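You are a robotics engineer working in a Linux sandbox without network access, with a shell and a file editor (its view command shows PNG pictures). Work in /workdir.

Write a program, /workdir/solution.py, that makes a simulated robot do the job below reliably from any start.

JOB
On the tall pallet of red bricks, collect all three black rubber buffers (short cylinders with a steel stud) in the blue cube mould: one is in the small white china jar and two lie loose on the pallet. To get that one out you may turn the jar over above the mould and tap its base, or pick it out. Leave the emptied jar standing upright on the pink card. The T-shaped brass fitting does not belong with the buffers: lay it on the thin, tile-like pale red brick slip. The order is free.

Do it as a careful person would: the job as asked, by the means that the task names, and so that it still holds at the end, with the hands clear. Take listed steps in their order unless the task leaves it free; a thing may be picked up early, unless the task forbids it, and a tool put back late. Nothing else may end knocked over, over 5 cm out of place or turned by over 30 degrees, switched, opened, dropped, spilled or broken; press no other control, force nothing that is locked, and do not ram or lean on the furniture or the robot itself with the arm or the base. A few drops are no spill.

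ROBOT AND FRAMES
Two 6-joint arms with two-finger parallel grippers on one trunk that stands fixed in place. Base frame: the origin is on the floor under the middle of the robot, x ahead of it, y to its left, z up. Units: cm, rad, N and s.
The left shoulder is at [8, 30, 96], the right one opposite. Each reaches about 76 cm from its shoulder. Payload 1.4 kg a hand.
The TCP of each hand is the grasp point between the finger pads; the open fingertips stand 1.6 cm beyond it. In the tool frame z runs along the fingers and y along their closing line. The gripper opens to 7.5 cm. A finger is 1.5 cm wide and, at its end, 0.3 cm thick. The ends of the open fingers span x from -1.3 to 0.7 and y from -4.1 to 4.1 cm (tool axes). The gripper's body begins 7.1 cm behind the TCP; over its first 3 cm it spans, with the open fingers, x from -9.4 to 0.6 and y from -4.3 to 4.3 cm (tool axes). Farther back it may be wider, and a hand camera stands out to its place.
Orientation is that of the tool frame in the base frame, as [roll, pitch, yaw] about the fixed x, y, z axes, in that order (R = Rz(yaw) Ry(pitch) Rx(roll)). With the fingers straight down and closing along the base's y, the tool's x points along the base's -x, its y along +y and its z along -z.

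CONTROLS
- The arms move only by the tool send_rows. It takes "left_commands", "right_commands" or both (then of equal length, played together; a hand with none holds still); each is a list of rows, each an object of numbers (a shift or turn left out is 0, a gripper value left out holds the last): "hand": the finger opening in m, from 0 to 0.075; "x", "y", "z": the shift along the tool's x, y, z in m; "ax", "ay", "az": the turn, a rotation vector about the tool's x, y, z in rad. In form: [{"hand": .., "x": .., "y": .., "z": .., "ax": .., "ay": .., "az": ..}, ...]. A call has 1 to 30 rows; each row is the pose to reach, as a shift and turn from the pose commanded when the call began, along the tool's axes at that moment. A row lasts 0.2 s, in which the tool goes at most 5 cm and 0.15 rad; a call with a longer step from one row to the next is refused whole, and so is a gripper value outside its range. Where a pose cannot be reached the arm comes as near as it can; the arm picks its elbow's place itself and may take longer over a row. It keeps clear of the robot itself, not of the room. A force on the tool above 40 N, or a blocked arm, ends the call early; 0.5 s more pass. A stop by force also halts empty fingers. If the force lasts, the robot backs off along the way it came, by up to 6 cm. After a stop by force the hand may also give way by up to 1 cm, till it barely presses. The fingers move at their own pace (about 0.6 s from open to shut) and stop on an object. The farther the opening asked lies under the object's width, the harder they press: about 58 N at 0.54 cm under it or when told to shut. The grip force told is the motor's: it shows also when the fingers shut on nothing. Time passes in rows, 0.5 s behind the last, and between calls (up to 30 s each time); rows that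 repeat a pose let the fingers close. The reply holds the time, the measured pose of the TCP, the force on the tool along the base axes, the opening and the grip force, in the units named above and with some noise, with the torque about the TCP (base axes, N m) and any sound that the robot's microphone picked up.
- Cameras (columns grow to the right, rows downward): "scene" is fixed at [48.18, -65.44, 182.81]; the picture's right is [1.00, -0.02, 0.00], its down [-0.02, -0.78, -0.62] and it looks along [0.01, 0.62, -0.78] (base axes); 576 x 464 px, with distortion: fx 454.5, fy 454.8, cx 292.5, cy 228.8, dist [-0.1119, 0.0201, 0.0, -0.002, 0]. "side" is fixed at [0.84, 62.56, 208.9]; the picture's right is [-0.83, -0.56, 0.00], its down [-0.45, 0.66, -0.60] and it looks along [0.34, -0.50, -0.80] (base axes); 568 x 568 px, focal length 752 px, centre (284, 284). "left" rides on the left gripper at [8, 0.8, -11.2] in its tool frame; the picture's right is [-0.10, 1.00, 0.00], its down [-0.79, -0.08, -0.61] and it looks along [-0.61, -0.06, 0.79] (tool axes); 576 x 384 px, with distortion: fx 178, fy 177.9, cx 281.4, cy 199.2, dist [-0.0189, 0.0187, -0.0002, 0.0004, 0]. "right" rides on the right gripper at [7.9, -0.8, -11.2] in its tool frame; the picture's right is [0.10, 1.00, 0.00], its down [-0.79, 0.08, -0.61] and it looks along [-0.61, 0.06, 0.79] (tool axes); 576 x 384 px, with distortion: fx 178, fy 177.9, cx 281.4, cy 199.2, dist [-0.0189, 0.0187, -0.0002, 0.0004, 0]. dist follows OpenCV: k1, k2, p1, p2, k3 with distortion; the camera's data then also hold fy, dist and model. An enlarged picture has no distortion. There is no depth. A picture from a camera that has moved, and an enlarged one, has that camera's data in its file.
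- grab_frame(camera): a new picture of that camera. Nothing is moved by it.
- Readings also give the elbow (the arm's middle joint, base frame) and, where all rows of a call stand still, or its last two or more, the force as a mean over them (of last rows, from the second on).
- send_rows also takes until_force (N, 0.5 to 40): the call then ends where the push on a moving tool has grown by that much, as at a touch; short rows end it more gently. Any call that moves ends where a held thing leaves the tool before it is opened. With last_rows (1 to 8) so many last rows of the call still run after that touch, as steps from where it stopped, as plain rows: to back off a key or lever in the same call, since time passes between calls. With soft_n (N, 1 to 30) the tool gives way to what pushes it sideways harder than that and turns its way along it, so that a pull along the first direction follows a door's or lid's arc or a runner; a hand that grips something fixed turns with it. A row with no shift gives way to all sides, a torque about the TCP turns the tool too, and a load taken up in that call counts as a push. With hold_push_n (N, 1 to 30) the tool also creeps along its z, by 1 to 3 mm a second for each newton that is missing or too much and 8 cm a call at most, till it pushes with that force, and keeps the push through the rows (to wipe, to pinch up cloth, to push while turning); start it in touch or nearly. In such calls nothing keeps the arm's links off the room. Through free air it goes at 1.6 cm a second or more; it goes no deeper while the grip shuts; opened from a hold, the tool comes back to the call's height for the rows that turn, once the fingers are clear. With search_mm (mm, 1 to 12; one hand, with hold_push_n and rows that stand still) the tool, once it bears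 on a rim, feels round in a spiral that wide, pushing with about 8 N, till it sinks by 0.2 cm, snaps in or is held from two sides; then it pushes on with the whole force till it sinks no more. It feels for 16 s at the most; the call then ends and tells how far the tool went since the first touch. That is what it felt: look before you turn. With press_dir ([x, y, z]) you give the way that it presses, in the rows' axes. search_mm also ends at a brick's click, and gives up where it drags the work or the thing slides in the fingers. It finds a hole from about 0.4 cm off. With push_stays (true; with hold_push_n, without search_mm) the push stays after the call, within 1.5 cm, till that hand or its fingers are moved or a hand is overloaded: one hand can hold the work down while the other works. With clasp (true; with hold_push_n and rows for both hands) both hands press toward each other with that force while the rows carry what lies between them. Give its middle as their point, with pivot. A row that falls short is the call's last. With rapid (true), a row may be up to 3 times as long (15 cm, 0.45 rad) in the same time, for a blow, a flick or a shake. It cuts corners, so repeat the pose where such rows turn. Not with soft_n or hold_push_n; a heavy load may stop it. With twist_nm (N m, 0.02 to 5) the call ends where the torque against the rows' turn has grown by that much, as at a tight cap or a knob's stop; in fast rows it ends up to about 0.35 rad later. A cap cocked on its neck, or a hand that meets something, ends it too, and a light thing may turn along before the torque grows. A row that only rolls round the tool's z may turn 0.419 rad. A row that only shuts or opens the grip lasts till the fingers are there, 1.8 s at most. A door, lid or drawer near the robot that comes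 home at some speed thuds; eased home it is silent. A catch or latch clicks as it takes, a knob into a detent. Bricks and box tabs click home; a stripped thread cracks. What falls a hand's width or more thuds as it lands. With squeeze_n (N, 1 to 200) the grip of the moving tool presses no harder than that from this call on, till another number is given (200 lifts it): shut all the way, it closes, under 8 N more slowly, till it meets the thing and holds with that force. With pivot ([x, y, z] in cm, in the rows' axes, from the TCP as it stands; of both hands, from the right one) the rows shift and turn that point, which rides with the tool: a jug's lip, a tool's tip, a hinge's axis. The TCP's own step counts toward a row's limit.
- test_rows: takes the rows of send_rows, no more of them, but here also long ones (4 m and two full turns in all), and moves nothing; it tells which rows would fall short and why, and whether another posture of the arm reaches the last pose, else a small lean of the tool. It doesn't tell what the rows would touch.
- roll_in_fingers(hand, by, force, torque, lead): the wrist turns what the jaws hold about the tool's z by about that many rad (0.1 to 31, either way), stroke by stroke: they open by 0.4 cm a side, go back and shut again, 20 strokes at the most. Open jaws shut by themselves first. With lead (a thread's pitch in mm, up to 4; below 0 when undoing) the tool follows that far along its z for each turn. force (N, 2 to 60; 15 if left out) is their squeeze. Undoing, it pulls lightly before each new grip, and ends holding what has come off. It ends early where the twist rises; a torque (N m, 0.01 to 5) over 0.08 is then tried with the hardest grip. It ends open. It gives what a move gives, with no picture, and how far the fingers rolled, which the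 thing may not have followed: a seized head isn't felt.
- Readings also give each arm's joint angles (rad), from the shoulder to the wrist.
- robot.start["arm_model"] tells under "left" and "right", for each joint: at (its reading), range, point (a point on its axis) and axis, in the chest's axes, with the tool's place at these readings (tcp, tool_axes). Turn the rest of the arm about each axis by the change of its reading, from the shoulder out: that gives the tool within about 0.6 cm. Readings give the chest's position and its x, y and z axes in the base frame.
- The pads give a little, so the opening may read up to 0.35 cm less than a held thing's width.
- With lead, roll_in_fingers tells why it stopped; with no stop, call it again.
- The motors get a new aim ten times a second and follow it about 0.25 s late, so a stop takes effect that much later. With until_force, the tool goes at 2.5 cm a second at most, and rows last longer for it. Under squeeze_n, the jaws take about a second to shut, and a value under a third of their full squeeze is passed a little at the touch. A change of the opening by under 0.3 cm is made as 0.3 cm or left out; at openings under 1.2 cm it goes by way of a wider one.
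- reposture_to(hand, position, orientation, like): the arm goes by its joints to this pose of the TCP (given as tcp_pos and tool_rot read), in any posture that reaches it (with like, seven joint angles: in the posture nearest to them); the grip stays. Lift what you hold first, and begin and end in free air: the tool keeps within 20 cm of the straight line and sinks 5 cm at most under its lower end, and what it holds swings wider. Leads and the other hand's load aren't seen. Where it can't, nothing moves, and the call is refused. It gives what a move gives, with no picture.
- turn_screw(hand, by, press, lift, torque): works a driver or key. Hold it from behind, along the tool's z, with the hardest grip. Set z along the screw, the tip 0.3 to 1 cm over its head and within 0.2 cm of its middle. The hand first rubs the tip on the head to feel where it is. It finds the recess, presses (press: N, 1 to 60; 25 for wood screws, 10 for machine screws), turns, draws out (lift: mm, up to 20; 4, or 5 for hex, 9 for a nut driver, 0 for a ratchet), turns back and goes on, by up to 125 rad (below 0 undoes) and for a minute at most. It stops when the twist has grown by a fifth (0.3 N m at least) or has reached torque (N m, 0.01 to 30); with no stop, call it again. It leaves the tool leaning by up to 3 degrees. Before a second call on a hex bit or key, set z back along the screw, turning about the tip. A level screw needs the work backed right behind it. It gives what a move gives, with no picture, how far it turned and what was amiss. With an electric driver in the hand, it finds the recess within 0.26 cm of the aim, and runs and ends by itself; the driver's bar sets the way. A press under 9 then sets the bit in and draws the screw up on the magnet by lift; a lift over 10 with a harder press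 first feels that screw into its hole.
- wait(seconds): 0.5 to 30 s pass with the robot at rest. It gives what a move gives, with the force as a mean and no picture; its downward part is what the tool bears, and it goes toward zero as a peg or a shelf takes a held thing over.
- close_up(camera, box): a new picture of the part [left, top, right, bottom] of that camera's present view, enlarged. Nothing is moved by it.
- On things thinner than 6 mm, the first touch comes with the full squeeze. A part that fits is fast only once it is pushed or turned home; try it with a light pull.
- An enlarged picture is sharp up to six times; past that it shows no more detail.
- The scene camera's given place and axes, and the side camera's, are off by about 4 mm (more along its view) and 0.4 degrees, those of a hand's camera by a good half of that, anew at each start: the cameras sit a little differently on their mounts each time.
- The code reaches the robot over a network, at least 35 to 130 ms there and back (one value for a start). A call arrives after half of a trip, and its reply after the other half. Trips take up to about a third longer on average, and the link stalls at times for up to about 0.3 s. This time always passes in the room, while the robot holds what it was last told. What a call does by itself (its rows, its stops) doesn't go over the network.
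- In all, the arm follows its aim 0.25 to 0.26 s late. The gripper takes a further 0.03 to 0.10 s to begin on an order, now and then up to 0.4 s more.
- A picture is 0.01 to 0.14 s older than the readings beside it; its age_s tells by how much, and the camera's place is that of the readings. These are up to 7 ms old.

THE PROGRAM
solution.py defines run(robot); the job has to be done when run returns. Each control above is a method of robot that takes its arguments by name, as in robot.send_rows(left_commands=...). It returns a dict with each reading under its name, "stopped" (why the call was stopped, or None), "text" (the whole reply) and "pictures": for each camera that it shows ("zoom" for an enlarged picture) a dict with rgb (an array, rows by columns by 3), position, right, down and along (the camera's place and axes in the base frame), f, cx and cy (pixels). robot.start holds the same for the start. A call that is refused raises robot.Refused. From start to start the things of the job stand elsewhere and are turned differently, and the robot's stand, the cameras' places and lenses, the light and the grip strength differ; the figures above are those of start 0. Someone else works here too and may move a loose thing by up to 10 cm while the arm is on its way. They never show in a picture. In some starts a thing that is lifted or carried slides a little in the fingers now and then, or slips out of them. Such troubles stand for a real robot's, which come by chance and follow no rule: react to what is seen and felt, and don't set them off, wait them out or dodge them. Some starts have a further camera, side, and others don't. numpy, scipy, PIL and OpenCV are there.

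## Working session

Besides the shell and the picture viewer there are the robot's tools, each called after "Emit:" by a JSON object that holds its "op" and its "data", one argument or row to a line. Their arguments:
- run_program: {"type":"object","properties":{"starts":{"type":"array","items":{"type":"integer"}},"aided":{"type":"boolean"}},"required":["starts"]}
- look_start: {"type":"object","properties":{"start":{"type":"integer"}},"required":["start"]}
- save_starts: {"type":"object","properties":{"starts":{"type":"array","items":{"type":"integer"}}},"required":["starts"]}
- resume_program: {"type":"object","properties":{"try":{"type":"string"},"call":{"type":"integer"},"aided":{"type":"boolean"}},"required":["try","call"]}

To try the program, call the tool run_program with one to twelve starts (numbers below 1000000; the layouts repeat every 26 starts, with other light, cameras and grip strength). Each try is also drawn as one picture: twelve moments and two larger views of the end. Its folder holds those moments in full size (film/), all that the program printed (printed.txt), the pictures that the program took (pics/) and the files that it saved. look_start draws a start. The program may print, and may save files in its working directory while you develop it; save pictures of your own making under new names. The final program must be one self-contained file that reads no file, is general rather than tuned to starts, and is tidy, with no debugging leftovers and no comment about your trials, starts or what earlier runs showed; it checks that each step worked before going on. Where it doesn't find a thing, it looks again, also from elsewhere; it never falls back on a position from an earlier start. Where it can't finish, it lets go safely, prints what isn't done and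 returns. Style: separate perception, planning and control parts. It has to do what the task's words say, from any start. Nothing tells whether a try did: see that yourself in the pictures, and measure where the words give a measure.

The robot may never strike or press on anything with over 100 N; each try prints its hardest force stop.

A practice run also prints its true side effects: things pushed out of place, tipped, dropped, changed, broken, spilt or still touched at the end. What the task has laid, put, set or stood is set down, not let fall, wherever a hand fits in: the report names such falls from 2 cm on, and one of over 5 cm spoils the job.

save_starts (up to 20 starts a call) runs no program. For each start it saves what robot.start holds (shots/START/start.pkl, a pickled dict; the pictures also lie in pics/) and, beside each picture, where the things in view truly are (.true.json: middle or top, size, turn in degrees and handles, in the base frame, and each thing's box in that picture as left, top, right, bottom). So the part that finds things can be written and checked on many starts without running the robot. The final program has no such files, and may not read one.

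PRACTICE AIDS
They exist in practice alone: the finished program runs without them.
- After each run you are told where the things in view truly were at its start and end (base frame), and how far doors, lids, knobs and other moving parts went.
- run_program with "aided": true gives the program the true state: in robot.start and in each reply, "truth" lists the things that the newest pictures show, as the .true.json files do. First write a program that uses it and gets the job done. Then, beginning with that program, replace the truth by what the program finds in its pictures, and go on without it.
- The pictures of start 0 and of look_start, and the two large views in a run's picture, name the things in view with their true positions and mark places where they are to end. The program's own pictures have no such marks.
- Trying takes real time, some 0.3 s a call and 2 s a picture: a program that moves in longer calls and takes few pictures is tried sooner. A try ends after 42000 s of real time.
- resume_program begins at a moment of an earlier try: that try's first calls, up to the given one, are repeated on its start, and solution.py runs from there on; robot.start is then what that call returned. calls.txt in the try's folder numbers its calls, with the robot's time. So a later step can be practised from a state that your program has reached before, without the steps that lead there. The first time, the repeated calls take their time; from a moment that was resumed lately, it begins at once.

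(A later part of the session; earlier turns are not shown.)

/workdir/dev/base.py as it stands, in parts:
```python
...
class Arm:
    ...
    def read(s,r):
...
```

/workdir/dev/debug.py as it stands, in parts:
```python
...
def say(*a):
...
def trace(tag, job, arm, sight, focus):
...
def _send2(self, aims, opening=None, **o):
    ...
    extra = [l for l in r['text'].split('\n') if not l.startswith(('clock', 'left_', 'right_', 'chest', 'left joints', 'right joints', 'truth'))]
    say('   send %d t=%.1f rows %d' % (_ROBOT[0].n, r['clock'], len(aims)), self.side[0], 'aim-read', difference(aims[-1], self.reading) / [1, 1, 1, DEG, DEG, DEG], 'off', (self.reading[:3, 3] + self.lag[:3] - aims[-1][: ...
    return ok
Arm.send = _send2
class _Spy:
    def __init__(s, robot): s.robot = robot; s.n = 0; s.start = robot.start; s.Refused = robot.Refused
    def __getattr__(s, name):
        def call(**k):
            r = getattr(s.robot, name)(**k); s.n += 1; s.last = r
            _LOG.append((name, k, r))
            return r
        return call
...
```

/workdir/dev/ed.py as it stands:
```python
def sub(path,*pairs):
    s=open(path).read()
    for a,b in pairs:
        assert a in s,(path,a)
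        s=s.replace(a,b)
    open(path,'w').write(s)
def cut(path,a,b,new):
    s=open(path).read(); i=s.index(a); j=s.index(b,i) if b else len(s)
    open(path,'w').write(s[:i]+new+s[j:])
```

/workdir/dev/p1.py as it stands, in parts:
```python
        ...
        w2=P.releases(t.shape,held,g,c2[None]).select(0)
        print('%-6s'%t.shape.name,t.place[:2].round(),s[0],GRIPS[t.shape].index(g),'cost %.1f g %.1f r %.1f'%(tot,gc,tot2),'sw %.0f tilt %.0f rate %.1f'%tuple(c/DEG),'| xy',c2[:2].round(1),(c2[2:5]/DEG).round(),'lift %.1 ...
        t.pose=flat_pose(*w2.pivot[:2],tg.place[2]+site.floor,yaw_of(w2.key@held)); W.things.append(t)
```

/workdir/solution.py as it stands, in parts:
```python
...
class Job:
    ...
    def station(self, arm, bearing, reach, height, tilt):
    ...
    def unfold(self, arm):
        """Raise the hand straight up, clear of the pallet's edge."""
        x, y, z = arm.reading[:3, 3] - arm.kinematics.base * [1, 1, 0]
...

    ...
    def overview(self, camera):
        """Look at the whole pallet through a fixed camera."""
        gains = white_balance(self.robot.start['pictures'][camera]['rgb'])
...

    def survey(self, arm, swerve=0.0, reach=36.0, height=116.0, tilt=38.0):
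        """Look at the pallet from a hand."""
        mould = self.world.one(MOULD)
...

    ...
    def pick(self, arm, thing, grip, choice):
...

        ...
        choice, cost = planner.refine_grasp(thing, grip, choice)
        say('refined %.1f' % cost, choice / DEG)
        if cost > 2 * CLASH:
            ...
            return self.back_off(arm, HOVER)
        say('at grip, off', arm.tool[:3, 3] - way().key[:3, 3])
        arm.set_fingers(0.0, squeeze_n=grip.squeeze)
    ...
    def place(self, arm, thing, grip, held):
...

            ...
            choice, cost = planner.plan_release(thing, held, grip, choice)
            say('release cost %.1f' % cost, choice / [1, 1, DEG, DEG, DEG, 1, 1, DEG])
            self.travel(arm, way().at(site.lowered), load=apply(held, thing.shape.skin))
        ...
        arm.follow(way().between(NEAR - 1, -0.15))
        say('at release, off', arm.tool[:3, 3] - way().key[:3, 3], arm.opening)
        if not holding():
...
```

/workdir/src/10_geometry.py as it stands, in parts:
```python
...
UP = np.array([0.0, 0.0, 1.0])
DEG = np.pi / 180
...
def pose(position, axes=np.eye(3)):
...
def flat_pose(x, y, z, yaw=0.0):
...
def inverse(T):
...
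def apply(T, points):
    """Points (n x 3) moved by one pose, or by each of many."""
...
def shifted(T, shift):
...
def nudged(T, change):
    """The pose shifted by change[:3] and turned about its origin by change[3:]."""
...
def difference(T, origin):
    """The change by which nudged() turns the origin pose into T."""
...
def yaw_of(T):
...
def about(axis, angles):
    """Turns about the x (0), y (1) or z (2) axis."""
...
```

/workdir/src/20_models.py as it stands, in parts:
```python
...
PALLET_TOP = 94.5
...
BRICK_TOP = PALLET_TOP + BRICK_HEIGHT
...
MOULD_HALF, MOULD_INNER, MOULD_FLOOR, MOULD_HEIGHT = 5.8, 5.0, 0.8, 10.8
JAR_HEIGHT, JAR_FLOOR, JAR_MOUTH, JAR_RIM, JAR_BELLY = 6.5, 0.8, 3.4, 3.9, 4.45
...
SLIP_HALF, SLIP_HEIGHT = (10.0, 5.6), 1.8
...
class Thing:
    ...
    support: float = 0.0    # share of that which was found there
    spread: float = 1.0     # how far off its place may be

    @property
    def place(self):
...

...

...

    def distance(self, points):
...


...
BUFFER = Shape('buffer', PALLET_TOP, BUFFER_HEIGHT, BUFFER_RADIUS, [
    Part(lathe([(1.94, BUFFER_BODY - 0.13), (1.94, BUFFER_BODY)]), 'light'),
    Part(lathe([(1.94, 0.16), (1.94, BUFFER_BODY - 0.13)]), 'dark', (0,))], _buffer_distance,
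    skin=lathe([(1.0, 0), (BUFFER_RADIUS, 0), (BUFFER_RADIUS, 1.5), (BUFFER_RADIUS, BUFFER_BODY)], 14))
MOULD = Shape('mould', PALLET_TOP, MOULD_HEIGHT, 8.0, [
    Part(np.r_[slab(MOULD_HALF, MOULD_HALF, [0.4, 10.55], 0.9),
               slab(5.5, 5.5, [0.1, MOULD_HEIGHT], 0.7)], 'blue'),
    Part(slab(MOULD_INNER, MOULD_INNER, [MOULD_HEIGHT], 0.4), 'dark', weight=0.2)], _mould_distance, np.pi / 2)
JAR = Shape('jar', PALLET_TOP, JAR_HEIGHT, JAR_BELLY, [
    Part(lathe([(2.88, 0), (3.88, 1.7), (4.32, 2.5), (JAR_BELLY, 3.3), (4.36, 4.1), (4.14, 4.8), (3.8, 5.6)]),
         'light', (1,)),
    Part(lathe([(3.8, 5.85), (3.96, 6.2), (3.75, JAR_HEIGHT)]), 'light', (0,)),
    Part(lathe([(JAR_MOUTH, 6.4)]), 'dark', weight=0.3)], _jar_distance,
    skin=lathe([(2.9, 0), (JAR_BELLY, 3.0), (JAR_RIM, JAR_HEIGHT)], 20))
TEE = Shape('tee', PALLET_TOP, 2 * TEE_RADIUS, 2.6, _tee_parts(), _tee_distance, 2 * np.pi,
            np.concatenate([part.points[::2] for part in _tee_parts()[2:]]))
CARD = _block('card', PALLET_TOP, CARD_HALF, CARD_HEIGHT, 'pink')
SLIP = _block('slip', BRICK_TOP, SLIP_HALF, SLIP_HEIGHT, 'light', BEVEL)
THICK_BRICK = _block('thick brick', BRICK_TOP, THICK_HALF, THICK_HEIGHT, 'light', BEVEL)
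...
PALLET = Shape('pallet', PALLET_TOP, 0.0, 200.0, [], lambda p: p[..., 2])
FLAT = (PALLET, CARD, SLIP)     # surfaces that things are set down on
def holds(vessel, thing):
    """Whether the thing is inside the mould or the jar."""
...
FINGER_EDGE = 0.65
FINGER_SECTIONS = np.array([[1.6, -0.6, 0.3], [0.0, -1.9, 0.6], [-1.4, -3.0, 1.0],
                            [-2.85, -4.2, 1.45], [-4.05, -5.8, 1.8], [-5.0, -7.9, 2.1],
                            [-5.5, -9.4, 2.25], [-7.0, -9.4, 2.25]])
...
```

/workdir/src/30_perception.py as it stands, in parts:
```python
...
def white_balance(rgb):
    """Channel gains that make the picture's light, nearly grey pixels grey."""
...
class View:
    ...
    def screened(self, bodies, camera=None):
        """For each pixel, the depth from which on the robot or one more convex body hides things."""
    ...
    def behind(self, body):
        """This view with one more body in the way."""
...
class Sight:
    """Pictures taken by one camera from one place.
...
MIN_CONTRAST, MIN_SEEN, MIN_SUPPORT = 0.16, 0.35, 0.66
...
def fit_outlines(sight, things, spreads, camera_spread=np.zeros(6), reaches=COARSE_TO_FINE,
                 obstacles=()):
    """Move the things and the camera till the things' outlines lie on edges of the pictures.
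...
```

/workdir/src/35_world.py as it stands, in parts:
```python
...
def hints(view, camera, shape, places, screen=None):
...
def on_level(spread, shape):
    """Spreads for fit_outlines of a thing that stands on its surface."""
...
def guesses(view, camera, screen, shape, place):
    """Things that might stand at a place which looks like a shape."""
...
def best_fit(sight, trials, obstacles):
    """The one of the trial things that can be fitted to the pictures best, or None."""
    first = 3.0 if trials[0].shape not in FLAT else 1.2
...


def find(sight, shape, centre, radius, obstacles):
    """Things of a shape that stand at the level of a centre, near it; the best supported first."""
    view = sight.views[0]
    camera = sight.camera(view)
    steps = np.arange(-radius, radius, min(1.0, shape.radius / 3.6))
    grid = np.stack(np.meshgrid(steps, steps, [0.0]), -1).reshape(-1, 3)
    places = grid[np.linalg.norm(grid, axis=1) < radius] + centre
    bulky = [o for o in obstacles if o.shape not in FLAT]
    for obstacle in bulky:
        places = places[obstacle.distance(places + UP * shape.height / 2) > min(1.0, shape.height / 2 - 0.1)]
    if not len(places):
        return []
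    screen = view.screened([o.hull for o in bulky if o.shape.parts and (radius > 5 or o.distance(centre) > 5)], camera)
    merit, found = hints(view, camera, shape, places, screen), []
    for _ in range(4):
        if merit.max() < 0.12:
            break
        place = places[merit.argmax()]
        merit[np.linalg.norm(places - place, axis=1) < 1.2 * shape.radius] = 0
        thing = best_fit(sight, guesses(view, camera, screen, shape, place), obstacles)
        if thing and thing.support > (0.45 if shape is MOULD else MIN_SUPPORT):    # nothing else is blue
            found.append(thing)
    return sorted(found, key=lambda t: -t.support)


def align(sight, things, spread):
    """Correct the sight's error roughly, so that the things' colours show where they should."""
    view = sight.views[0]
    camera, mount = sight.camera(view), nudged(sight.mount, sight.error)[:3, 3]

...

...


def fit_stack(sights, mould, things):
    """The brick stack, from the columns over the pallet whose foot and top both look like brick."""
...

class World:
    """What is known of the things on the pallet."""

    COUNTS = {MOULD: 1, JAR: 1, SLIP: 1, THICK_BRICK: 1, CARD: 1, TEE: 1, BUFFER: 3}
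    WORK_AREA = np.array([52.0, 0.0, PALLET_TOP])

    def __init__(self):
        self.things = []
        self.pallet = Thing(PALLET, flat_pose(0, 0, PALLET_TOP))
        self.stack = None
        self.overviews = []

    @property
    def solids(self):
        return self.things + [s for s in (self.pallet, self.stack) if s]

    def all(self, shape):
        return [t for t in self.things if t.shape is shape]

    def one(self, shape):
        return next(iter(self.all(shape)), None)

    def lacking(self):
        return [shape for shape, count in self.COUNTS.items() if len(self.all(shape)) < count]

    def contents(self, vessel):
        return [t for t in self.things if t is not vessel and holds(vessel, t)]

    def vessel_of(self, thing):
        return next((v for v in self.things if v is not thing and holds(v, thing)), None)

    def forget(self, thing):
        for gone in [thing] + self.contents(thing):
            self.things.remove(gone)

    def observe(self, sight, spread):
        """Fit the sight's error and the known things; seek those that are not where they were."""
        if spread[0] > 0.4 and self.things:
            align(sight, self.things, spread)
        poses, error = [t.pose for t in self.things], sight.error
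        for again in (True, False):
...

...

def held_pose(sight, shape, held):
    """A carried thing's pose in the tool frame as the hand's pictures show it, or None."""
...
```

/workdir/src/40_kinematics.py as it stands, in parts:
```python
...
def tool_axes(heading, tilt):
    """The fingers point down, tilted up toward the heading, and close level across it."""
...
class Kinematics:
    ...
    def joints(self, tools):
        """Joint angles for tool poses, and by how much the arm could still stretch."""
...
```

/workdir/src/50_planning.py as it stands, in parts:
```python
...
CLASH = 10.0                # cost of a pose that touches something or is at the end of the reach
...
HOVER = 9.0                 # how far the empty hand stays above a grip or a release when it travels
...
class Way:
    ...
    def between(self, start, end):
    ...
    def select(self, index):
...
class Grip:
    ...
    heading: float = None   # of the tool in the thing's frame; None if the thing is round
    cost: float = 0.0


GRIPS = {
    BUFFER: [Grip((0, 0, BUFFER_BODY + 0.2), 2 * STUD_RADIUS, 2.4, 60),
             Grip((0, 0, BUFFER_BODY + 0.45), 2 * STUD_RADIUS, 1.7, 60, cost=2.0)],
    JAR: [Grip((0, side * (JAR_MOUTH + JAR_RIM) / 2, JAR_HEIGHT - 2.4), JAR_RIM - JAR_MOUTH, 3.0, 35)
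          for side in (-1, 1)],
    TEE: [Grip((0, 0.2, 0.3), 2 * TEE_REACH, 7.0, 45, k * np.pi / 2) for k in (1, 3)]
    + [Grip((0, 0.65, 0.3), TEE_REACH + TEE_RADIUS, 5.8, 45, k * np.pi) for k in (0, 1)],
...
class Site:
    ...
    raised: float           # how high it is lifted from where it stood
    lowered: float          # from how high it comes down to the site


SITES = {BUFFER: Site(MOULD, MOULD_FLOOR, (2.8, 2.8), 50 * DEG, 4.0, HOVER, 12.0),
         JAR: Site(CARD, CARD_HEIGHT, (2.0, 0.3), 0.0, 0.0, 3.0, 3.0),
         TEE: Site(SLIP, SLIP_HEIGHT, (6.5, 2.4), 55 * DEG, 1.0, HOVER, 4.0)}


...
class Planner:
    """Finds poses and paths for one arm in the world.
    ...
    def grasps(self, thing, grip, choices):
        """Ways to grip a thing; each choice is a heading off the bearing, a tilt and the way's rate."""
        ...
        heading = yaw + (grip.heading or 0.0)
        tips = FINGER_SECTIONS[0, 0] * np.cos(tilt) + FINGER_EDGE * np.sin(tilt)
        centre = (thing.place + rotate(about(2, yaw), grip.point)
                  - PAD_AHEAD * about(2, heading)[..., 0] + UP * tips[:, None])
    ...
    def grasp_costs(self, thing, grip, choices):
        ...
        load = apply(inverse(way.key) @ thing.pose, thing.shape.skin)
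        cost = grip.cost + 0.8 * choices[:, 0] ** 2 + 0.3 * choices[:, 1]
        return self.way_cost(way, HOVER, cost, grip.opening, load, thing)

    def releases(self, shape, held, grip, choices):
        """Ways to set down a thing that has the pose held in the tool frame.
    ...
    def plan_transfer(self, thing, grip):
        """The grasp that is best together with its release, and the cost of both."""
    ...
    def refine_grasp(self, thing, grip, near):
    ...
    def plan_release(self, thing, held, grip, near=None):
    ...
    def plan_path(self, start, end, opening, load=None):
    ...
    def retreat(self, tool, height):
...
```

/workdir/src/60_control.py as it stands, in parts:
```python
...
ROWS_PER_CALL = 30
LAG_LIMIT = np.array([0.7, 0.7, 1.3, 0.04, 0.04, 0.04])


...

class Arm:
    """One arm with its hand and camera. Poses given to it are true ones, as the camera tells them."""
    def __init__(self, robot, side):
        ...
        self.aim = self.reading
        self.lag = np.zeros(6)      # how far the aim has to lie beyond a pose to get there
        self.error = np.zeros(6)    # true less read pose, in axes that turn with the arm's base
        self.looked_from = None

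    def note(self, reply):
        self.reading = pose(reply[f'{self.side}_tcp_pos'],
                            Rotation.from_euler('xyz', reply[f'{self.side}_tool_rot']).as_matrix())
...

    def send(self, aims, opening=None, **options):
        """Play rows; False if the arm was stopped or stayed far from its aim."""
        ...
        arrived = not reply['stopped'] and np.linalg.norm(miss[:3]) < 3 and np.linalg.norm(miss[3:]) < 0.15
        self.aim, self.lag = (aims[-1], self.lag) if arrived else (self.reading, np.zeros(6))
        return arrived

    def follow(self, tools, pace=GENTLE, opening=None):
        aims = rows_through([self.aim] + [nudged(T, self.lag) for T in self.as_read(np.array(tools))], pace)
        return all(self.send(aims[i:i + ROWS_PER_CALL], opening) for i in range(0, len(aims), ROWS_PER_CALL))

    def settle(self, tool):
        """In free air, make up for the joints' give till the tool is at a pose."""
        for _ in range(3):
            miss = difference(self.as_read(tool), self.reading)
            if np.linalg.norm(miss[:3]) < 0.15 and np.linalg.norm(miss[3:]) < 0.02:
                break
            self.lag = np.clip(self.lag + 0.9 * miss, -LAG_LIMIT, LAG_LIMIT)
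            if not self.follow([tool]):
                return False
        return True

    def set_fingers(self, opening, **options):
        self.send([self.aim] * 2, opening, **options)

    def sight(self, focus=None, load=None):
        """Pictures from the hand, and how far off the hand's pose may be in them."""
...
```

```bash
cd /workdir && python - <<'E'
exec(open('dev/ed.py').read())
# ---------------- control
sub('src/60_control.py',
("LAG_LIMIT = np.array([0.7, 0.7, 1.3, 0.04, 0.04, 0.04])\n","PLAY = np.array([0.2, 0.5, 0.45, 0.35, 0.3, 0.3]) * DEG     # by which friction holds each joint back\nSAG_LIMIT = 0.9 * DEG\n"),
("        self.lag = np.zeros(6)      # how far the aim has to lie beyond a pose to get there\n","        self.lead = np.zeros(6)     # the share of each joint's aim that only overcomes friction\n"),
("        self.looked_from = None\n\n    def note","        self.looked_from = None\n        self.load = None\n\n    def note"),
("        self.aim, self.lag = (aims[-1], self.lag) if arrived else (self.reading, np.zeros(6))\n","        self.aim, self.lead = (aims[-1], self.lead) if arrived else (self.reading, np.zeros(6))\n"),
("    def sight(self, focus=None, load=None):","    def sight(self, focus=None):"))
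cut('src/60_control.py',"    def follow(","    def set_fingers",'''    def follow(self, tools, pace=GENTLE, opening=None):
        """Move through poses, aiming beyond them by what the joints lose to friction and weight."""
        goals = np.array(rows_through([self.reading, *self.as_read(np.array(tools))], pace))
        now, aimed = self.kinematics.joints(np.array([self.reading, self.aim]))[0]
        angles = self.kinematics.joints(goals)[0]
        sag, leads = np.clip(aimed - now - self.lead, -SAG_LIMIT, SAG_LIMIT), []
        for step in np.diff(angles, axis=0, prepend=now[None]):
            self.lead = np.clip(self.lead + 4 * step, -PLAY, PLAY)
            leads.append(self.lead + sag)
        aims = goals @ inverse(self.kinematics.place(angles)[0]) @ self.kinematics.place(angles + leads)[0]
        aims = rows_within_limits(self.aim, aims)
        return all(self.send(aims[i:i + ROWS_PER_CALL], opening) for i in range(0, len(aims), ROWS_PER_CALL))

''')
sub('src/60_control.py',("class Arm:",'''def rows_within_limits(start, aims):
    """The aims, with more of them put in where a step is too long for one row."""
    rows = []
    for last, aim in zip([start, *aims], aims):
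        step = difference(aim, last)
        count = int(max(np.linalg.norm(step[:3]) / 4.8, np.linalg.norm(step[3:]) / 0.145)) + 1
        rows += [nudged(last, step * (k + 1) / count) for k in range(count)]
    return rows


class Arm:'''))
# ---------------- planning
sub('src/50_planning.py',
("    cost: float = 0.0\n\n\nGRIPS","    cost: float = 0.0\n    rise: float = 0.0       # of the point for each rad of tilt beyond 30 degrees\n\n    def is_on(self, opening):\n        \"\"\"Whether shut fingers that stand this far apart have the thing between them.\"\"\"\n        return max(0.15, self.width - 0.5) < opening < self.width + 0.7\n\n\nGRIPS"),
("JAR_RIM - JAR_MOUTH, 3.0, 35)","JAR_RIM - JAR_MOUTH, 3.0, 35, rise=1.7)"),
("        tips = FINGER_SECTIONS[0, 0] * np.cos(tilt) + FINGER_EDGE * np.sin(tilt)\n","        tips = (FINGER_SECTIONS[0, 0] * np.cos(tilt) + FINGER_EDGE * np.sin(tilt)\n                + grip.rise * np.maximum(tilt - 30 * DEG, 0))\n"),
("0.8 * choices[:, 0] ** 2 + 0.3 * choices[:, 1]\n","0.8 * choices[:, 0] ** 2 + (0.3 + grip.rise) * choices[:, 1]\n"),
)
# ---------------- world
cut('src/35_world.py',"def find(","def align(",'''def find(sight, shape, centre, radius, obstacles):
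    """Things of a shape that stand at the level of a centre, near it; the best supported first."""
    view = sight.views[0]
    camera = sight.camera(view)
    steps = np.arange(-radius, radius, min(1.0, shape.radius / 3.6))
    grid = np.stack(np.meshgrid(steps, steps, [0.0]), -1).reshape(-1, 3)
    places = grid[np.linalg.norm(grid, axis=1) < radius] + centre
    bulky = [o for o in obstacles if o.shape not in FLAT]
    for obstacle in bulky:
        places = places[obstacle.distance(places + UP * shape.height / 2) > min(1.0, shape.height / 2 - 0.1)]
    if shape is not SLIP:       # which is found before the stack that it lies on
        places = places[np.min([o.distance(places) for o in obstacles], 0) < 1.0]
    if not len(places):
        return []
    screen = view.screened([o.hull for o in bulky if o.shape.parts and (radius > 5 or o.distance(centre) > 5)], camera)
    merit, found = hints(view, camera, shape, places, screen), []
    for _ in range(4):
        if merit.max() < 0.12:
            break
        place = places[merit.argmax()]
        merit[np.linalg.norm(places - place, axis=1) < 1.2 * shape.radius] = 0
        thing = best_fit(sight, guesses(view, camera, screen, shape, place), obstacles)
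        if thing and thing.support > (0.45 if shape is MOULD else MIN_SUPPORT):    # nothing else is blue
            found.append(thing)
    return sorted(found, key=lambda t: -t.support)


''')
cut('src/35_world.py',"class World:","def held_pose",'''class World:
    """What is known of the things on the pallet."""

    COUNTS = {MOULD: 1, JAR: 1, SLIP: 1, THICK_BRICK: 1, CARD: 1, TEE: 1, BUFFER: 3}
    WORK_AREA = np.array([52.0, 0.0, PALLET_TOP])

    def __init__(self):
        self.things = []
        self.pallet = Thing(PALLET, flat_pose(0, 0, PALLET_TOP))
        self.stack = None
        self.overviews = []
        self.hideout = JAR      # the vessel in which a buffer that shows nowhere is taken to be

    @property
    def solids(self):
        return self.things + [s for s in (self.pallet, self.stack) if s]

    @property
    def centre(self):
        return self.one(MOULD).place if self.one(MOULD) else self.WORK_AREA

    def all(self, shape):
        return [t for t in self.things if t.shape is shape]

    def one(self, shape):
        return next(iter(self.all(shape)), None)

    def lacking(self):
        return [shape for shape, count in self.COUNTS.items() if len(self.all(shape)) < count]

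    def contents(self, vessel):
        return [t for t in self.things if t is not vessel and holds(vessel, t)]

    def vessel_of(self, thing):
        return next((v for v in self.things if v is not thing and holds(v, thing)), None)

    def forget(self, thing):
        if self.contents(thing):
            self.hideout = thing.shape
        for gone in [thing] + self.contents(thing):
            self.things.remove(gone)

    def note_fall(self, thing, middle):
        """A carried thing has left the fingers at a point."""
        near = [v for v in self.all(MOULD) + self.all(JAR)
                if np.linalg.norm((middle - v.place)[:2]) < v.shape.radius + 2]
        if thing.shape is BUFFER and near:
            self.hideout = near[0].shape

    def presume(self):
        """Take a lacking buffer to be in the vessel that would hide it."""
        vessel = self.one(self.hideout)
        if vessel and BUFFER in self.lacking():
            self.things.append(Thing(BUFFER, shifted(vessel.pose, UP * JAR_FLOOR)))
            self.hideout = None

    def observe(self, sight, spread, focus=None):
        """Fit the sight's error and the known things; seek those that are not where they were."""
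        if spread[0] > 0.4 and self.things:
            align(sight, self.things, spread)
        poses, error = [t.pose for t in self.things], sight.error
        for again in (True, False):
            sight.error = error
            fit_outlines(sight, self.things, [on_level(t.spread, t.shape) for t in self.things], spread,
                         obstacles=self.solids)
            for thing, earlier in zip(self.things, poses):
                if thing.support < 0.5:
                    thing.pose = earlier
            moved = [t for t in self.things if again and t.seen > (0.25 if t is focus else 0.5)
                     and t.support < 0.7 and self.seek(sight, t)]
            if not moved:
                break
            poses = [t.pose for t in self.things]
        for thing in self.things:
            if thing.seen > 0.5 and thing.support > MIN_SUPPORT:
                thing.spread = 0.15

    def seek(self, sight, thing):
        """Look for a thing around its last place; whether it was found elsewhere."""
        vessel, contents = self.vessel_of(thing), self.contents(thing)
        if thing.shape is THICK_BRICK or vessel and vessel.shape is MOULD:
            return False
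        others = [s for s in self.solids if s is not thing and s not in contents]
        for found in find(sight, thing.shape, thing.place, 2.0 if vessel else 13.0, others):
            if found.shape is thing.shape and found.support > thing.support + 0.12:
                for inmate in contents:
                    inmate.pose, inmate.spread = shifted(inmate.pose, found.place - thing.place), 0.6
                thing.pose, thing.spread = found.pose, 0.6
                return True
        return False

    def shows(self, thing):
        """Whether the last look showed the thing, or the vessel that it is in."""
        return any(t and t.seen > 0.2 and t.support > 0.5 for t in (thing, self.vessel_of(thing)))

    def prune(self):
        """Forget what the last look should have shown and did not."""
        for thing in list(self.things):
            kept = thing not in self.things or self.vessel_of(thing) or thing.shape is MOULD and self.contents(thing)
            if thing.seen > 0.6 and thing.support < 0.4 and not kept:
                self.forget(thing)

    def discover(self, sight, anywhere=False):
        """Add the lacking things that the sight shows; anywhere, small ones also up on the bricks."""
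        wanted = [(shape, shape.level) for shape in (MOULD, JAR, SLIP, CARD, TEE, BUFFER)]
        if anywhere:
            wanted += itertools.product((TEE, BUFFER), (BRICK_TOP + SLIP_HEIGHT, BRICK_TOP))
        for shape, level in wanted:
            if not {shape, THICK_BRICK if shape is SLIP else shape} & set(self.lacking()):
                continue
            for thing in find(sight, shape, np.r_[self.centre[:2], level], 44.0, self.solids):
                twins = [t for t in self.things if (t.shape in FLAT) == (thing.shape in FLAT)
                         and np.linalg.norm(t.place - thing.place) < 0.7 * max(t.shape.radius, thing.shape.radius)]
                if thing.shape in self.lacking() and not twins:
                    self.things.append(thing)

    def map_stack(self, sight):
        self.overviews.append(sight)
        if self.one(MOULD):
            self.stack = fit_stack(self.overviews[-4:], self.one(MOULD), self.things)


''')
sub('src/20_models.py',("    spread: float = 1.0     # how far off its place may be\n","    spread: float = 1.0     # how far off its place may be\n    tries: int = 0          # failed attempts to move it\n"))
E
cat > src/70_job.py <<'E'
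# =============================================================================
# The job
# =============================================================================

NEAR = 3.0                  # height of the last look before a grip or a release
MAX_STEPS, MAX_TRIES, MAX_SEARCHES = 30, 4, 6
# Places of a hand for a survey: turn off the line to the mould, reach, height, tilt in degrees.
VIEWPOINTS = [(0.0, 36, 116, 38), (0.45, 34, 120, 42), (-0.4, 34, 120, 42)]


class Setback(Exception):
    """A step did not turn out as planned."""


def require(condition, complaint):
    if not condition:
        raise Setback(complaint)


def close_to(tool, other, shift, angle):
    change = difference(tool, other)
    return np.linalg.norm(change[:3]) < shift and np.linalg.norm(change[3:]) < angle


@dataclass
class Load:
    """A thing between the fingers."""
    thing: Thing
    grip: Grip
    held: np.ndarray        # its pose in the tool frame
    origin: Way             # by which it was taken

    @property
    def points(self):
        return apply(self.held, self.thing.shape.skin)


class Job:
    def __init__(self, robot):
        self.robot = robot
        self.arms = [Arm(robot, side) for side in ('left', 'right')]
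        self.world = World()

    def planner(self, arm):
        return Planner(arm.kinematics, arm.as_read, self.world)

    # ---- getting about ------------------------------------------------------

    def move(self, arm, tools, pace=GENTLE, opening=None):
        arrived = arm.follow(tools, pace, opening)
        if arm.load and not arrived:
            arm.pause()
        if arm.load and not arm.load.grip.is_on(arm.opening):
            load, arm.load = arm.load, None
            self.world.note_fall(load.thing, (arm.tool @ load.held)[:3, 3])
            say('LOST', load.thing.shape.name, arm.tool[:3, 3], arm.opening)
            raise Setback('it slipped out of the fingers')
        require(arrived, 'the arm was stopped on its way')

    def travel(self, arm, tool, opening=None):
        """Go to a pose on a path that is clear of the things, with the other arm out of the way."""
        path = self.planner(arm).plan_path(arm.tool, tool, opening or arm.opening, arm.load and arm.load.points)
        self.move(arm, path, BRISK, opening)

    def unfold(self, arm):
        """Raise the hand straight up, clear of the pallet's edge."""
        x, y, z = arm.reading[:3, 3] - arm.kinematics.base * [1, 1, 0]
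        bearing, reach = np.arctan2(y, x), np.hypot(x, y)
        self.move(arm, [arm.station(bearing, reach, max(z, 100), 12),
                        arm.station(bearing, min(reach, 28), 116, 42)], BRISK)

    def park(self, arm):
        rest = arm.station(np.sign(arm.kinematics.base[1]) * 10 * DEG, 26, 116, 42)
        if not close_to(arm.tool, rest, 6.0, 0.5):
            self.travel(arm, rest)

    def give_way_to(self, arm):
        for other in self.arms:
            if other is not arm:
                self.park(other)

    def rise(self, arm):
        """Straight up from among the things."""
        height = min(PALLET_TOP + MOULD_HEIGHT + 6 - arm.tool[2, 3], 13.0)
        self.move(arm, self.planner(arm).retreat(arm.tool, max(height, 3.0)))

    # ---- looking ------------------------------------------------------------

    def look(self, arm, focus=None):
        """Bring the world, the hand's true pose and that of its load up to date."""
        sight, spread = arm.sight(focus)
        if arm.load:
            shown = held_pose(sight, arm.load.thing.shape, arm.load.held)
            say('held', None if shown is None else difference(shown, arm.load.held) / [1, 1, 1, DEG, DEG, DEG], arm.opening)
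            arm.load.held = arm.load.held if shown is None else shown
            sight.views = [view.behind(apply(arm.reading, arm.load.points)) for view in sight.views]
        self.world.observe(sight, spread, focus)
        arm.adopt(sight)
        trace('look', self, arm, sight, focus)
        return sight

    def overview(self, camera, anywhere):
        """Look at the whole pallet through a fixed camera."""
        self.give_way_to(None)
        views = photograph(self.robot, camera, white_balance(self.robot.start['pictures'][camera]['rgb']))
        sight = Sight(views, views[0].camera)
        self.world.observe(sight, FIXED_CAMERA_SPREAD)
        self.take_in(sight, anywhere)
        trace('overview', self, None, sight, None)

    def survey(self, arm, viewpoint, anywhere):
        """Look at the pallet from a hand."""
        swerve, reach, height, tilt = viewpoint
        self.give_way_to(arm)
        bearing = 0.6 * arm.kinematics.bearing(self.world.centre) + swerve * np.sign(arm.kinematics.base[1])
        self.travel(arm, arm.station(bearing, reach, height, tilt), FULL_OPENING)
        sight = self.look(arm)
        self.world.prune()
        self.take_in(sight, anywhere)
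        trace('survey', self, arm, sight, None)

    def take_in(self, sight, anywhere):
        self.world.discover(sight)
        self.world.map_stack(sight)
        self.world.discover(sight, anywhere)

    def take_stock(self, anywhere):
        """Look from the usual places, and from further ones while something is lacking."""
        self.overview('scene', False)
        for viewpoint in VIEWPOINTS:
            for arm in self.arms:
                self.survey(arm, viewpoint, anywhere)
            self.world.presume()
            if self.world.lacking() and viewpoint is VIEWPOINTS[0] and 'side' in self.robot.start['pictures']:
                self.overview('side', False)
            if not self.missing():
                break
        say('lacking', [s.name for s in self.world.lacking()])

    # ---- handling -----------------------------------------------------------

    def choose(self, thing):
        """The arm, grip and grasp with which a thing is moved most easily."""
        options = [(*self.planner(arm).plan_transfer(thing, grip), arm, grip)
                   for arm in self.arms for grip in GRIPS[thing.shape]]
        choice, cost, arm, grip = min(options, key=lambda option: option[1])
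        say('choose', thing.shape.name, thing.place, arm.side, GRIPS[thing.shape].index(grip), 'cost %.1f' % cost, choice / DEG)
        require(cost < CLASH * (2 + thing.tries), 'no hand gets at it')
        return arm, grip, self.planner(arm).refine_grasp(thing, grip, choice)[0]

    def pick(self, arm, thing, grip, choice):
        """Take the thing and lift it, looking again and again on the way down."""
        planner = self.planner(arm)

        def way():
            return planner.grasps(thing, grip, choice[None]).select(0)

        def confirm():
            planned = way().key
            self.look(arm, thing)
            if not self.world.shows(thing):
                self.world.forget(thing)
                raise Setback('it is not where it was')
            require(close_to(way().key, planned, 2.0, 0.25), 'it has been moved')

        self.travel(arm, way().at(HOVER), grip.opening)
        confirm()
        choice, cost = planner.refine_grasp(thing, grip, choice)
        say('refined %.1f' % cost, choice / DEG)
        require(cost < CLASH * (1.5 + thing.tries / 3), 'there is no room for the hand')
        for start, end in ((HOVER + 1, NEAR), (NEAR + 1, 0)):
            self.move(arm, way().between(start, end))
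            confirm()
        say('at grip, off', arm.tool[:3, 3] - way().key[:3, 3])
        if not close_to(arm.tool, way().key, 0.35, 0.1):
            self.move(arm, [way().key])
            say('corrected, off', arm.tool[:3, 3] - way().key[:3, 3])
        require(close_to(arm.tool, way().key, 1.0, 0.15), 'the fingers did not get to it')
        arm.set_fingers(0.0, squeeze_n=grip.squeeze)
        say('gripped', arm.opening)
        if not grip.is_on(arm.opening):
            arm.set_fingers(grip.opening)
            if thing.tries > 1:
                self.world.forget(thing)
            raise Setback('the fingers missed it')
        origin = way()
        held = inverse(arm.tool) @ thing.pose
        held[1, 3] = (inverse(origin.key) @ thing.pose)[1, 3]
        arm.load = Load(thing, grip, held, origin)
        self.world.things.remove(thing)
        self.move(arm, shifted(origin.between(0, SITES[thing.shape].raised), arm.tool[:3, 3] - origin.key[:3, 3]))

    def place(self, arm):
        """Bring the load to its site and set it down there."""
        planner, load = self.planner(arm), arm.load
        thing, site = load.thing, SITES[load.thing.shape]
        target = self.world.one(site.shape)

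        def way():
            return planner.releases(thing.shape, load.held, load.grip, choice[None]).select(0)

        def plan(near):
            found, cost = planner.plan_release(thing, load.held, load.grip, near)
            say('release cost %.1f' % cost, found / [1, 1, DEG, DEG, DEG, 1, 1, DEG])
            require(cost < 3 * CLASH, 'there is no room to set it down')
            return found

        choice = plan(None)
        for _ in range(5):
            self.travel(arm, way().at(site.lowered))
            self.look(arm, target)
            choice = plan(choice)
            if not close_to(arm.tool, way().at(site.lowered), 2.0, 0.2):
                continue
            planned = way()
            self.move(arm, planned.between(site.lowered + 1, NEAR - 1))
            self.look(arm, target)
            if close_to(way().key, planned.key, 2.0, 0.3):
                break
            self.move(arm, planned.between(NEAR - 1, site.lowered))
        else:
            raise Setback('its site does not stay put')
        self.move(arm, way().between(NEAR - 1, -0.15))
        say('at release, off', arm.tool[:3, 3] - way().key[:3, 3], arm.opening)
        if arm.tool[2, 3] > way().key[2, 3] + 0.25:
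            self.move(arm, [way().at(-0.15)])
            say('corrected, off', arm.tool[:3, 3] - way().key[:3, 3])
        self.let_go(arm, target.place[2] + site.floor, way().between(0, max(site.lowered, 7.0)))

    def let_go(self, arm, level, way_up):
        """Open the fingers, draw them clear and see where the thing has come to rest."""
        load, arm.load = arm.load, None
        at, thing = arm.tool @ load.held, load.thing
        middle = at[:3, 3] + at[:3, 2] * thing.shape.height / 2
        thing.pose, thing.spread = flat_pose(*middle[:2], level, yaw_of(at)), 0.6
        self.world.things.append(thing)
        arm.set_fingers(load.grip.opening)
        self.move(arm, way_up)
        self.look(arm, thing)
        self.world.prune()

    def recover(self, arm):
        """After a setback: up from among the things, and put back what is still held."""
        self.rise(arm)
        if arm.load:
            origin, height = arm.load.origin, SITES[arm.load.thing.shape].raised
            self.travel(arm, origin.at(height))
            self.move(arm, origin.between(height, 0))
            self.let_go(arm, arm.load.thing.place[2], origin.between(0, HOVER))

    def transfer(self, thing):
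        arm = None
        try:
            arm, grip, choice = self.choose(thing)
            self.give_way_to(arm)
            self.pick(arm, thing, grip, choice)
            self.place(arm)
            require(thing in self.world.things and self.is_done(thing), 'it does not lie where it should')
        except Setback as setback:
            print(f'{thing.shape.name}: {setback}')
            say('SETBACK', thing.shape.name, setback)
            thing.tries += 1
            if arm:
                self.recover(arm)

    # ---- the whole ----------------------------------------------------------

    def is_done(self, thing):
        target = self.world.one(SITES[thing.shape].shape)
        return target is not None and SITES[thing.shape].bears(target, thing) and not self.world.contents(thing)

    def missing(self):
        return [shape for shape in self.world.lacking() if shape is not THICK_BRICK]

    def undone(self):
        return [t for t in self.world.things if t.shape in SITES and not self.is_done(t)]

    def next_thing(self):
        """First the buffer in the jar, then the jar, then the loose things from the front; hard ones last."""
        ready = [t for t in self.undone() if t.tries < MAX_TRIES and not self.world.contents(t)
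                 and self.world.one(SITES[t.shape].shape)]
        return min(ready, default=None, key=lambda t: (
            t.tries // 2, self.world.vessel_of(t) is None, t.shape is not JAR, t.shape is TEE, t.place[0]))

    def work(self):
        """Move one thing after another; take stock at the start, when something goes missing, and at the end."""
        searches, checked, given_up = 0, False, []
        for _ in range(MAX_STEPS):
            thing = self.next_thing()
            if searches < MAX_SEARCHES and (self.missing() != given_up or not (thing or checked)):
                self.take_stock(anywhere=searches > 0)
                searches, checked, given_up = searches + 1, True, self.missing()
            elif thing:
                self.transfer(thing)
                checked = False
            else:
                break

    def run(self):
        try:
            for arm in self.arms:
                self.unfold(arm)
            self.work()
            self.give_way_to(None)
        except (Setback, self.robot.Refused) as trouble:
            print(f'Stopped: {trouble}')
        left = [f'{shape.name} not found' for shape in self.missing()]
        left += [f'{thing.shape.name} not in its place' for thing in self.undone()]
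        print('Not done: ' + ', '.join(left) if left else 'Done.')


def run(robot):
    Job(robot).run()
E
python - <<'E'
exec(open('/workdir/dev/ed.py').read())
sub('/workdir/src/60_control.py',
("    def set_fingers(","    def pause(self):\n        self.note(self.robot.wait(seconds=1.0))\n\n    def set_fingers("),
("    def send(self",'''    def station(self, bearing, reach, height, tilt):
        """A tool pose that looks outward along a bearing from the arm's base; the tilt is in degrees."""
        return pose(self.kinematics.base * [1, 1, 0] + about(2, bearing) @ [reach, 0, height],
                    tool_axes(bearing, tilt * DEG))

    def send(self'''),
("SAG_LIMIT = 0.9 * DEG\n","SAG_LIMIT = 0.9 * DEG\nFULL_OPENING = 7.5\nFIXED_CAMERA_SPREAD = np.r_[[0.5] * 3, [0.5 * DEG] * 3]\n"))
sub('/workdir/src/50_planning.py',
("    lowered: float          # from how high it comes down to the site\n",'''    lowered: float          # from how high it comes down to the site

    def bears(self, target, thing):
        """Whether a thing rests well within the site."""
        x, y, z = apply(inverse(target.pose), thing.place[None])[0]
        return abs(x) < self.half[0] + 2.0 and abs(y) < self.half[1] + 1.6 + (self.shape is MOULD) * 0.4 and abs(z - self.floor) < 1.0
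'''))
sub('/workdir/dev/debug.py',("'off', (self.reading[:3, 3] + self.lag[:3] - aims[-1][:3, 3]), ",""),
("Arm.send = _send2\n","""Arm.send = _send2
_follow = Arm.follow
def _follow2(self, tools, *a, **k):
    ok = _follow(self, tools, *a, **k)
    say('      miss', difference(self.tool, tools[-1]) / [1, 1, 1, DEG, DEG, DEG])
    return ok
Arm.follow = _follow2
"""))
E
./mk.sh
```

```text
(no output)
```

Emit:
{"op": "run_program", "data": {
  "starts": [0,3,24,16],
  "aided": true
}}

```text
start 0: the program ran to its end; ended at 295 s after 137 calls; force stops 0; side effects: none; picture: runs/008_start0/film.png
truly, at the start (base frame, cm): rubber buffer middle [51.8, -15.0, 97.7], turned 89.0 degrees; empty cube mould middle [50.7, -2.2, 99.9], turned -88.0 degrees; rubber buffer middle [50.0, 21.1, 96.9], turned -165.0 degrees; rubber buffer middle [58.2, 23.4, 96.9], turned -40.0 degrees; sugar bowl middle [51.8, -15.0, 97.7], turned 89.0 degrees; index card middle [51.3, -29.7, 94.6], turned 78.0 degrees; brass tee middle [49.7, 12.6, 95.5], turned 179.0 degrees; brick slip middle [72.1, -7.0, 106.6], turned 150.0 degrees; facing brick middle [70.7, -31.0, 100.0], turned 178.0 degrees; facing brick middle [70.8, -24.5, 100.1], turned 178.0 degrees; facing brick middle [70.9, -37.7, 100.1], turned 178.0 degrees; facing brick middle [70.3, -44.2, 100.1], turned 178.0 degrees; facing brick middle [71.2, -17.9, 100.1], turned 179.0 degrees
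truly, at the end (base frame, cm): rubber buffer middle [53.2, -0.1, 97.7], turned 73.0 degrees; empty cube mould middle [50.7, -2.2, 99.9], turned -88.0 degrees; rubber buffer middle [53.0, -4.8, 97.7], turned -172.0 degrees; rubber buffer middle [48.3, -4.5, 97.7], turned -44.0 degrees; sugar bowl middle [51.0, -29.5, 98.0], turned 97.0 degrees; index card middle [51.3, -29.7, 94.6], turned 78.0 degrees; brass tee middle [66.6, -4.6, 108.7], turned 173.0 degrees; brick slip middle [72.1, -7.0, 106.6], turned 150.0 degrees; facing brick middle [71.1, -24.0, 108.5], turned -180.0 degrees; facing brick middle [70.7, -31.0, 100.0], turned 178.0 degrees; facing brick middle [70.9, -37.7, 100.1], turned 178.0 degrees; facing brick middle [70.3, -44.2, 100.1], turned 178.0 degrees; facing brick middle [70.8, -24.5, 100.1], turned 178.0 degrees
jar: it does not lie where it should
buffer: it has been moved
Not done: jar not in its place

start 3: the program ran to its end; ended at 334 s after 152 calls; force stops 0; side effects: none; picture: runs/008_start3/film.png
truly, at the start (base frame, cm): rubber buffer middle [51.0, -16.0, 97.7], turned 89.0 degrees; empty cube mould middle [50.8, -1.0, 99.9], turned 89.0 degrees; rubber buffer middle [50.6, 21.0, 96.9], turned 89.0 degrees; rubber buffer middle [58.7, 18.4, 96.9], turned 89.0 degrees; sugar bowl middle [51.0, -16.0, 97.7], turned 89.0 degrees; index card middle [50.8, -29.0, 94.6], turned 89.0 degrees; brass tee middle [50.8, 12.0, 95.5], turned 89.0 degrees; brick slip middle [71.2, -7.8, 106.6], turned 151.0 degrees; facing brick middle [70.0, -31.9, 100.0], turned 179.0 degrees; facing brick middle [70.1, -25.4, 100.1], turned 179.0 degrees; facing brick middle [70.2, -38.5, 100.1], turned 179.0 degrees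; facing brick middle [70.4, -18.7, 100.1], turned 179.0 degrees; facing brick middle [69.7, -45.1, 100.1], turned 179.0 degrees; facing brick middle [70.4, -24.8, 108.5], turned -179.0 degrees
truly, at the end (base frame, cm): rubber buffer middle [53.6, 1.3, 97.7], turned 73.0 degrees; empty cube mould middle [50.7, -1.0, 99.9], turned 89.0 degrees; rubber buffer middle [53.1, -3.3, 97.7], turned 71.0 degrees; rubber buffer middle [48.3, -2.1, 97.3], turned 84.0 degrees; sugar bowl middle [50.5, -29.4, 98.0], turned 121.0 degrees; index card middle [50.8, -29.0, 94.6], turned 89.0 degrees; brass tee middle [64.7, -6.6, 108.5], turned 159.0 degrees; brick slip middle [71.2, -7.8, 106.6], turned 151.0 degrees; facing brick middle [70.4, -24.8, 108.5], turned -179.0 degrees; facing brick middle [70.0, -31.9, 100.0], turned 179.0 degrees; facing brick middle [70.1, -25.4, 100.1], turned 179.0 degrees; facing brick middle [70.2, -38.5, 100.1], turned 179.0 degrees; facing brick middle [69.7, -45.1, 100.1], turned 179.0 degrees; facing brick middle [70.4, -18.7, 100.1], turned 179.0 degrees
jar: it does not lie where it should
buffer: it is not where it was
tee: it has been moved
tee: no hand gets at it
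tee: no hand gets at it
tee: no hand gets at it
Not done: jar not in its place

start 24: the program ran to its end; ended at 155 s after 67 calls; force stops 0; side effects: rubber buffer is still touched; picture: runs/008_start24/film.png
truly, at the start (base frame, cm): rubber buffer middle [66.3, -9.6, 97.7], turned 130.0 degrees; empty cube mould middle [56.2, 1.5, 99.9], turned 130.0 degrees; rubber buffer middle [41.6, 18.0, 96.9], turned 130.0 degrees; rubber buffer middle [49.4, 21.3, 96.9], turned 130.0 degrees; sugar bowl middle [66.3, -9.6, 97.7], turned 130.0 degrees; index card middle [74.7, -19.5, 94.6], turned 130.0 degrees; brass tee middle [47.7, 11.3, 95.5], turned 130.0 degrees; brick slip middle [76.1, 9.8, 106.6], turned -168.0 degrees; facing brick middle [65.7, 21.4, 100.0], turned -140.0 degrees; facing brick middle [69.7, 16.1, 100.0], turned -140.0 degrees
truly, at the end (base frame, cm): rubber buffer middle [59.4, 0.7, 97.7], turned 149.0 degrees; empty cube mould middle [56.6, 0.5, 99.9], turned 136.0 degrees; rubber buffer middle [56.9, -3.0, 107.3], turned 84.0 degrees; rubber buffer middle [49.4, 21.3, 96.9], turned 130.0 degrees; sugar bowl middle [64.8, -10.1, 97.7], turned 143.0 degrees; index card middle [74.7, -19.5, 94.6], turned 130.0 degrees; brass tee middle [47.7, 11.3, 95.5], turned 130.0 degrees; brick slip middle [76.1, 9.8, 106.6], turned -168.0 degrees; facing brick middle [74.2, 11.3, 100.1], turned -140.0 degrees; facing brick middle [69.7, 16.1, 100.0], turned -140.0 degrees; facing brick middle [78.3, 6.0, 100.1], turned -140.0 degrees; facing brick middle [65.7, 21.4, 100.0], turned -140.0 degrees; facing brick middle [82.7, 1.1, 100.1], turned -140.0 degrees; facing brick middle [86.7, -3.5, 108.5], turned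 -138.0 degrees; facing brick middle [86.8, -4.1, 100.1], turned -140.0 degrees; facing brick middle [91.0, -9.0, 100.0], turned -140.0 degrees
jar: the arm was stopped on its way
jar: the arm was stopped on its way
buffer: the arm was stopped on its way
Stopped: the arm was stopped on its way
Not done: buffer not found, tee not in its place, buffer not in its place, jar not in its place

start 16: the program ran to its end; ended at 283 s after 136 calls; force stops 0; side effects: none; picture: runs/008_start16/film.png
truly, at the start (base frame, cm): rubber buffer middle [45.7, -31.4, 97.7], turned 83.0 degrees; empty cube mould middle [46.9, -13.1, 99.9], turned 165.0 degrees; rubber buffer middle [46.2, -1.5, 96.9], turned -161.0 degrees; rubber buffer middle [66.5, 6.2, 96.9], turned 5.0 degrees; sugar bowl middle [45.7, -31.4, 97.7], turned 83.0 degrees; index card middle [43.0, -52.1, 94.6], turned 78.0 degrees; brass tee middle [54.7, -0.8, 95.5], turned -93.0 degrees; brick slip middle [66.6, -25.3, 106.6], turned 145.0 degrees; facing brick middle [63.0, -49.1, 100.0], turned 173.0 degrees; facing brick middle [62.6, -55.7, 100.1], turned 173.0 degrees; facing brick middle [63.7, -42.6, 100.1], turned 173.0 degrees; facing brick middle [64.1, -42.1, 108.5], turned 175.0 degrees; facing brick middle [61.5, -62.2, 100.1], turned 173.0 degrees; facing brick middle [64.8, -36.0, 100.1], turned 173.0 degrees; facing brick middle [61.0, -68.9, 100.1], turned 173.0 degrees; facing brick middle [65.3, -29.5, 100.1], turned 173.0 degrees
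truly, at the end (base frame, cm): rubber buffer middle [50.3, -11.5, 97.7], turned 99.0 degrees; empty cube mould middle [47.0, -13.1, 99.9], turned 164.0 degrees; rubber buffer middle [48.6, -16.1, 97.7], turned -171.0 degrees; rubber buffer middle [44.8, -14.6, 97.7], turned -7.0 degrees; sugar bowl middle [42.7, -52.3, 98.0], turned 55.0 degrees; index card middle [43.0, -52.1, 94.6], turned 78.0 degrees; brass tee middle [65.8, -26.0, 108.5], turned -87.0 degrees; brick slip middle [66.6, -25.3, 106.6], turned 145.0 degrees; facing brick middle [64.1, -42.1, 108.5], turned 175.0 degrees; facing brick middle [63.7, -42.6, 100.1], turned 173.0 degrees; facing brick middle [64.8, -36.0, 100.1], turned 173.0 degrees; facing brick middle [65.3, -29.5, 100.1], turned 173.0 degrees; facing brick middle [63.0, -49.1, 100.0], turned 173.0 degrees; facing brick middle [66.4, -22.9, 100.1], turned 173.0 degrees; facing brick middle [62.6, -55.7, 100.1], turned 173.0 degrees; facing brick middle [66.8, -16.4, 100.0], turned 173.0 degrees
jar: it does not lie where it should
Not done: jar not in its place
```

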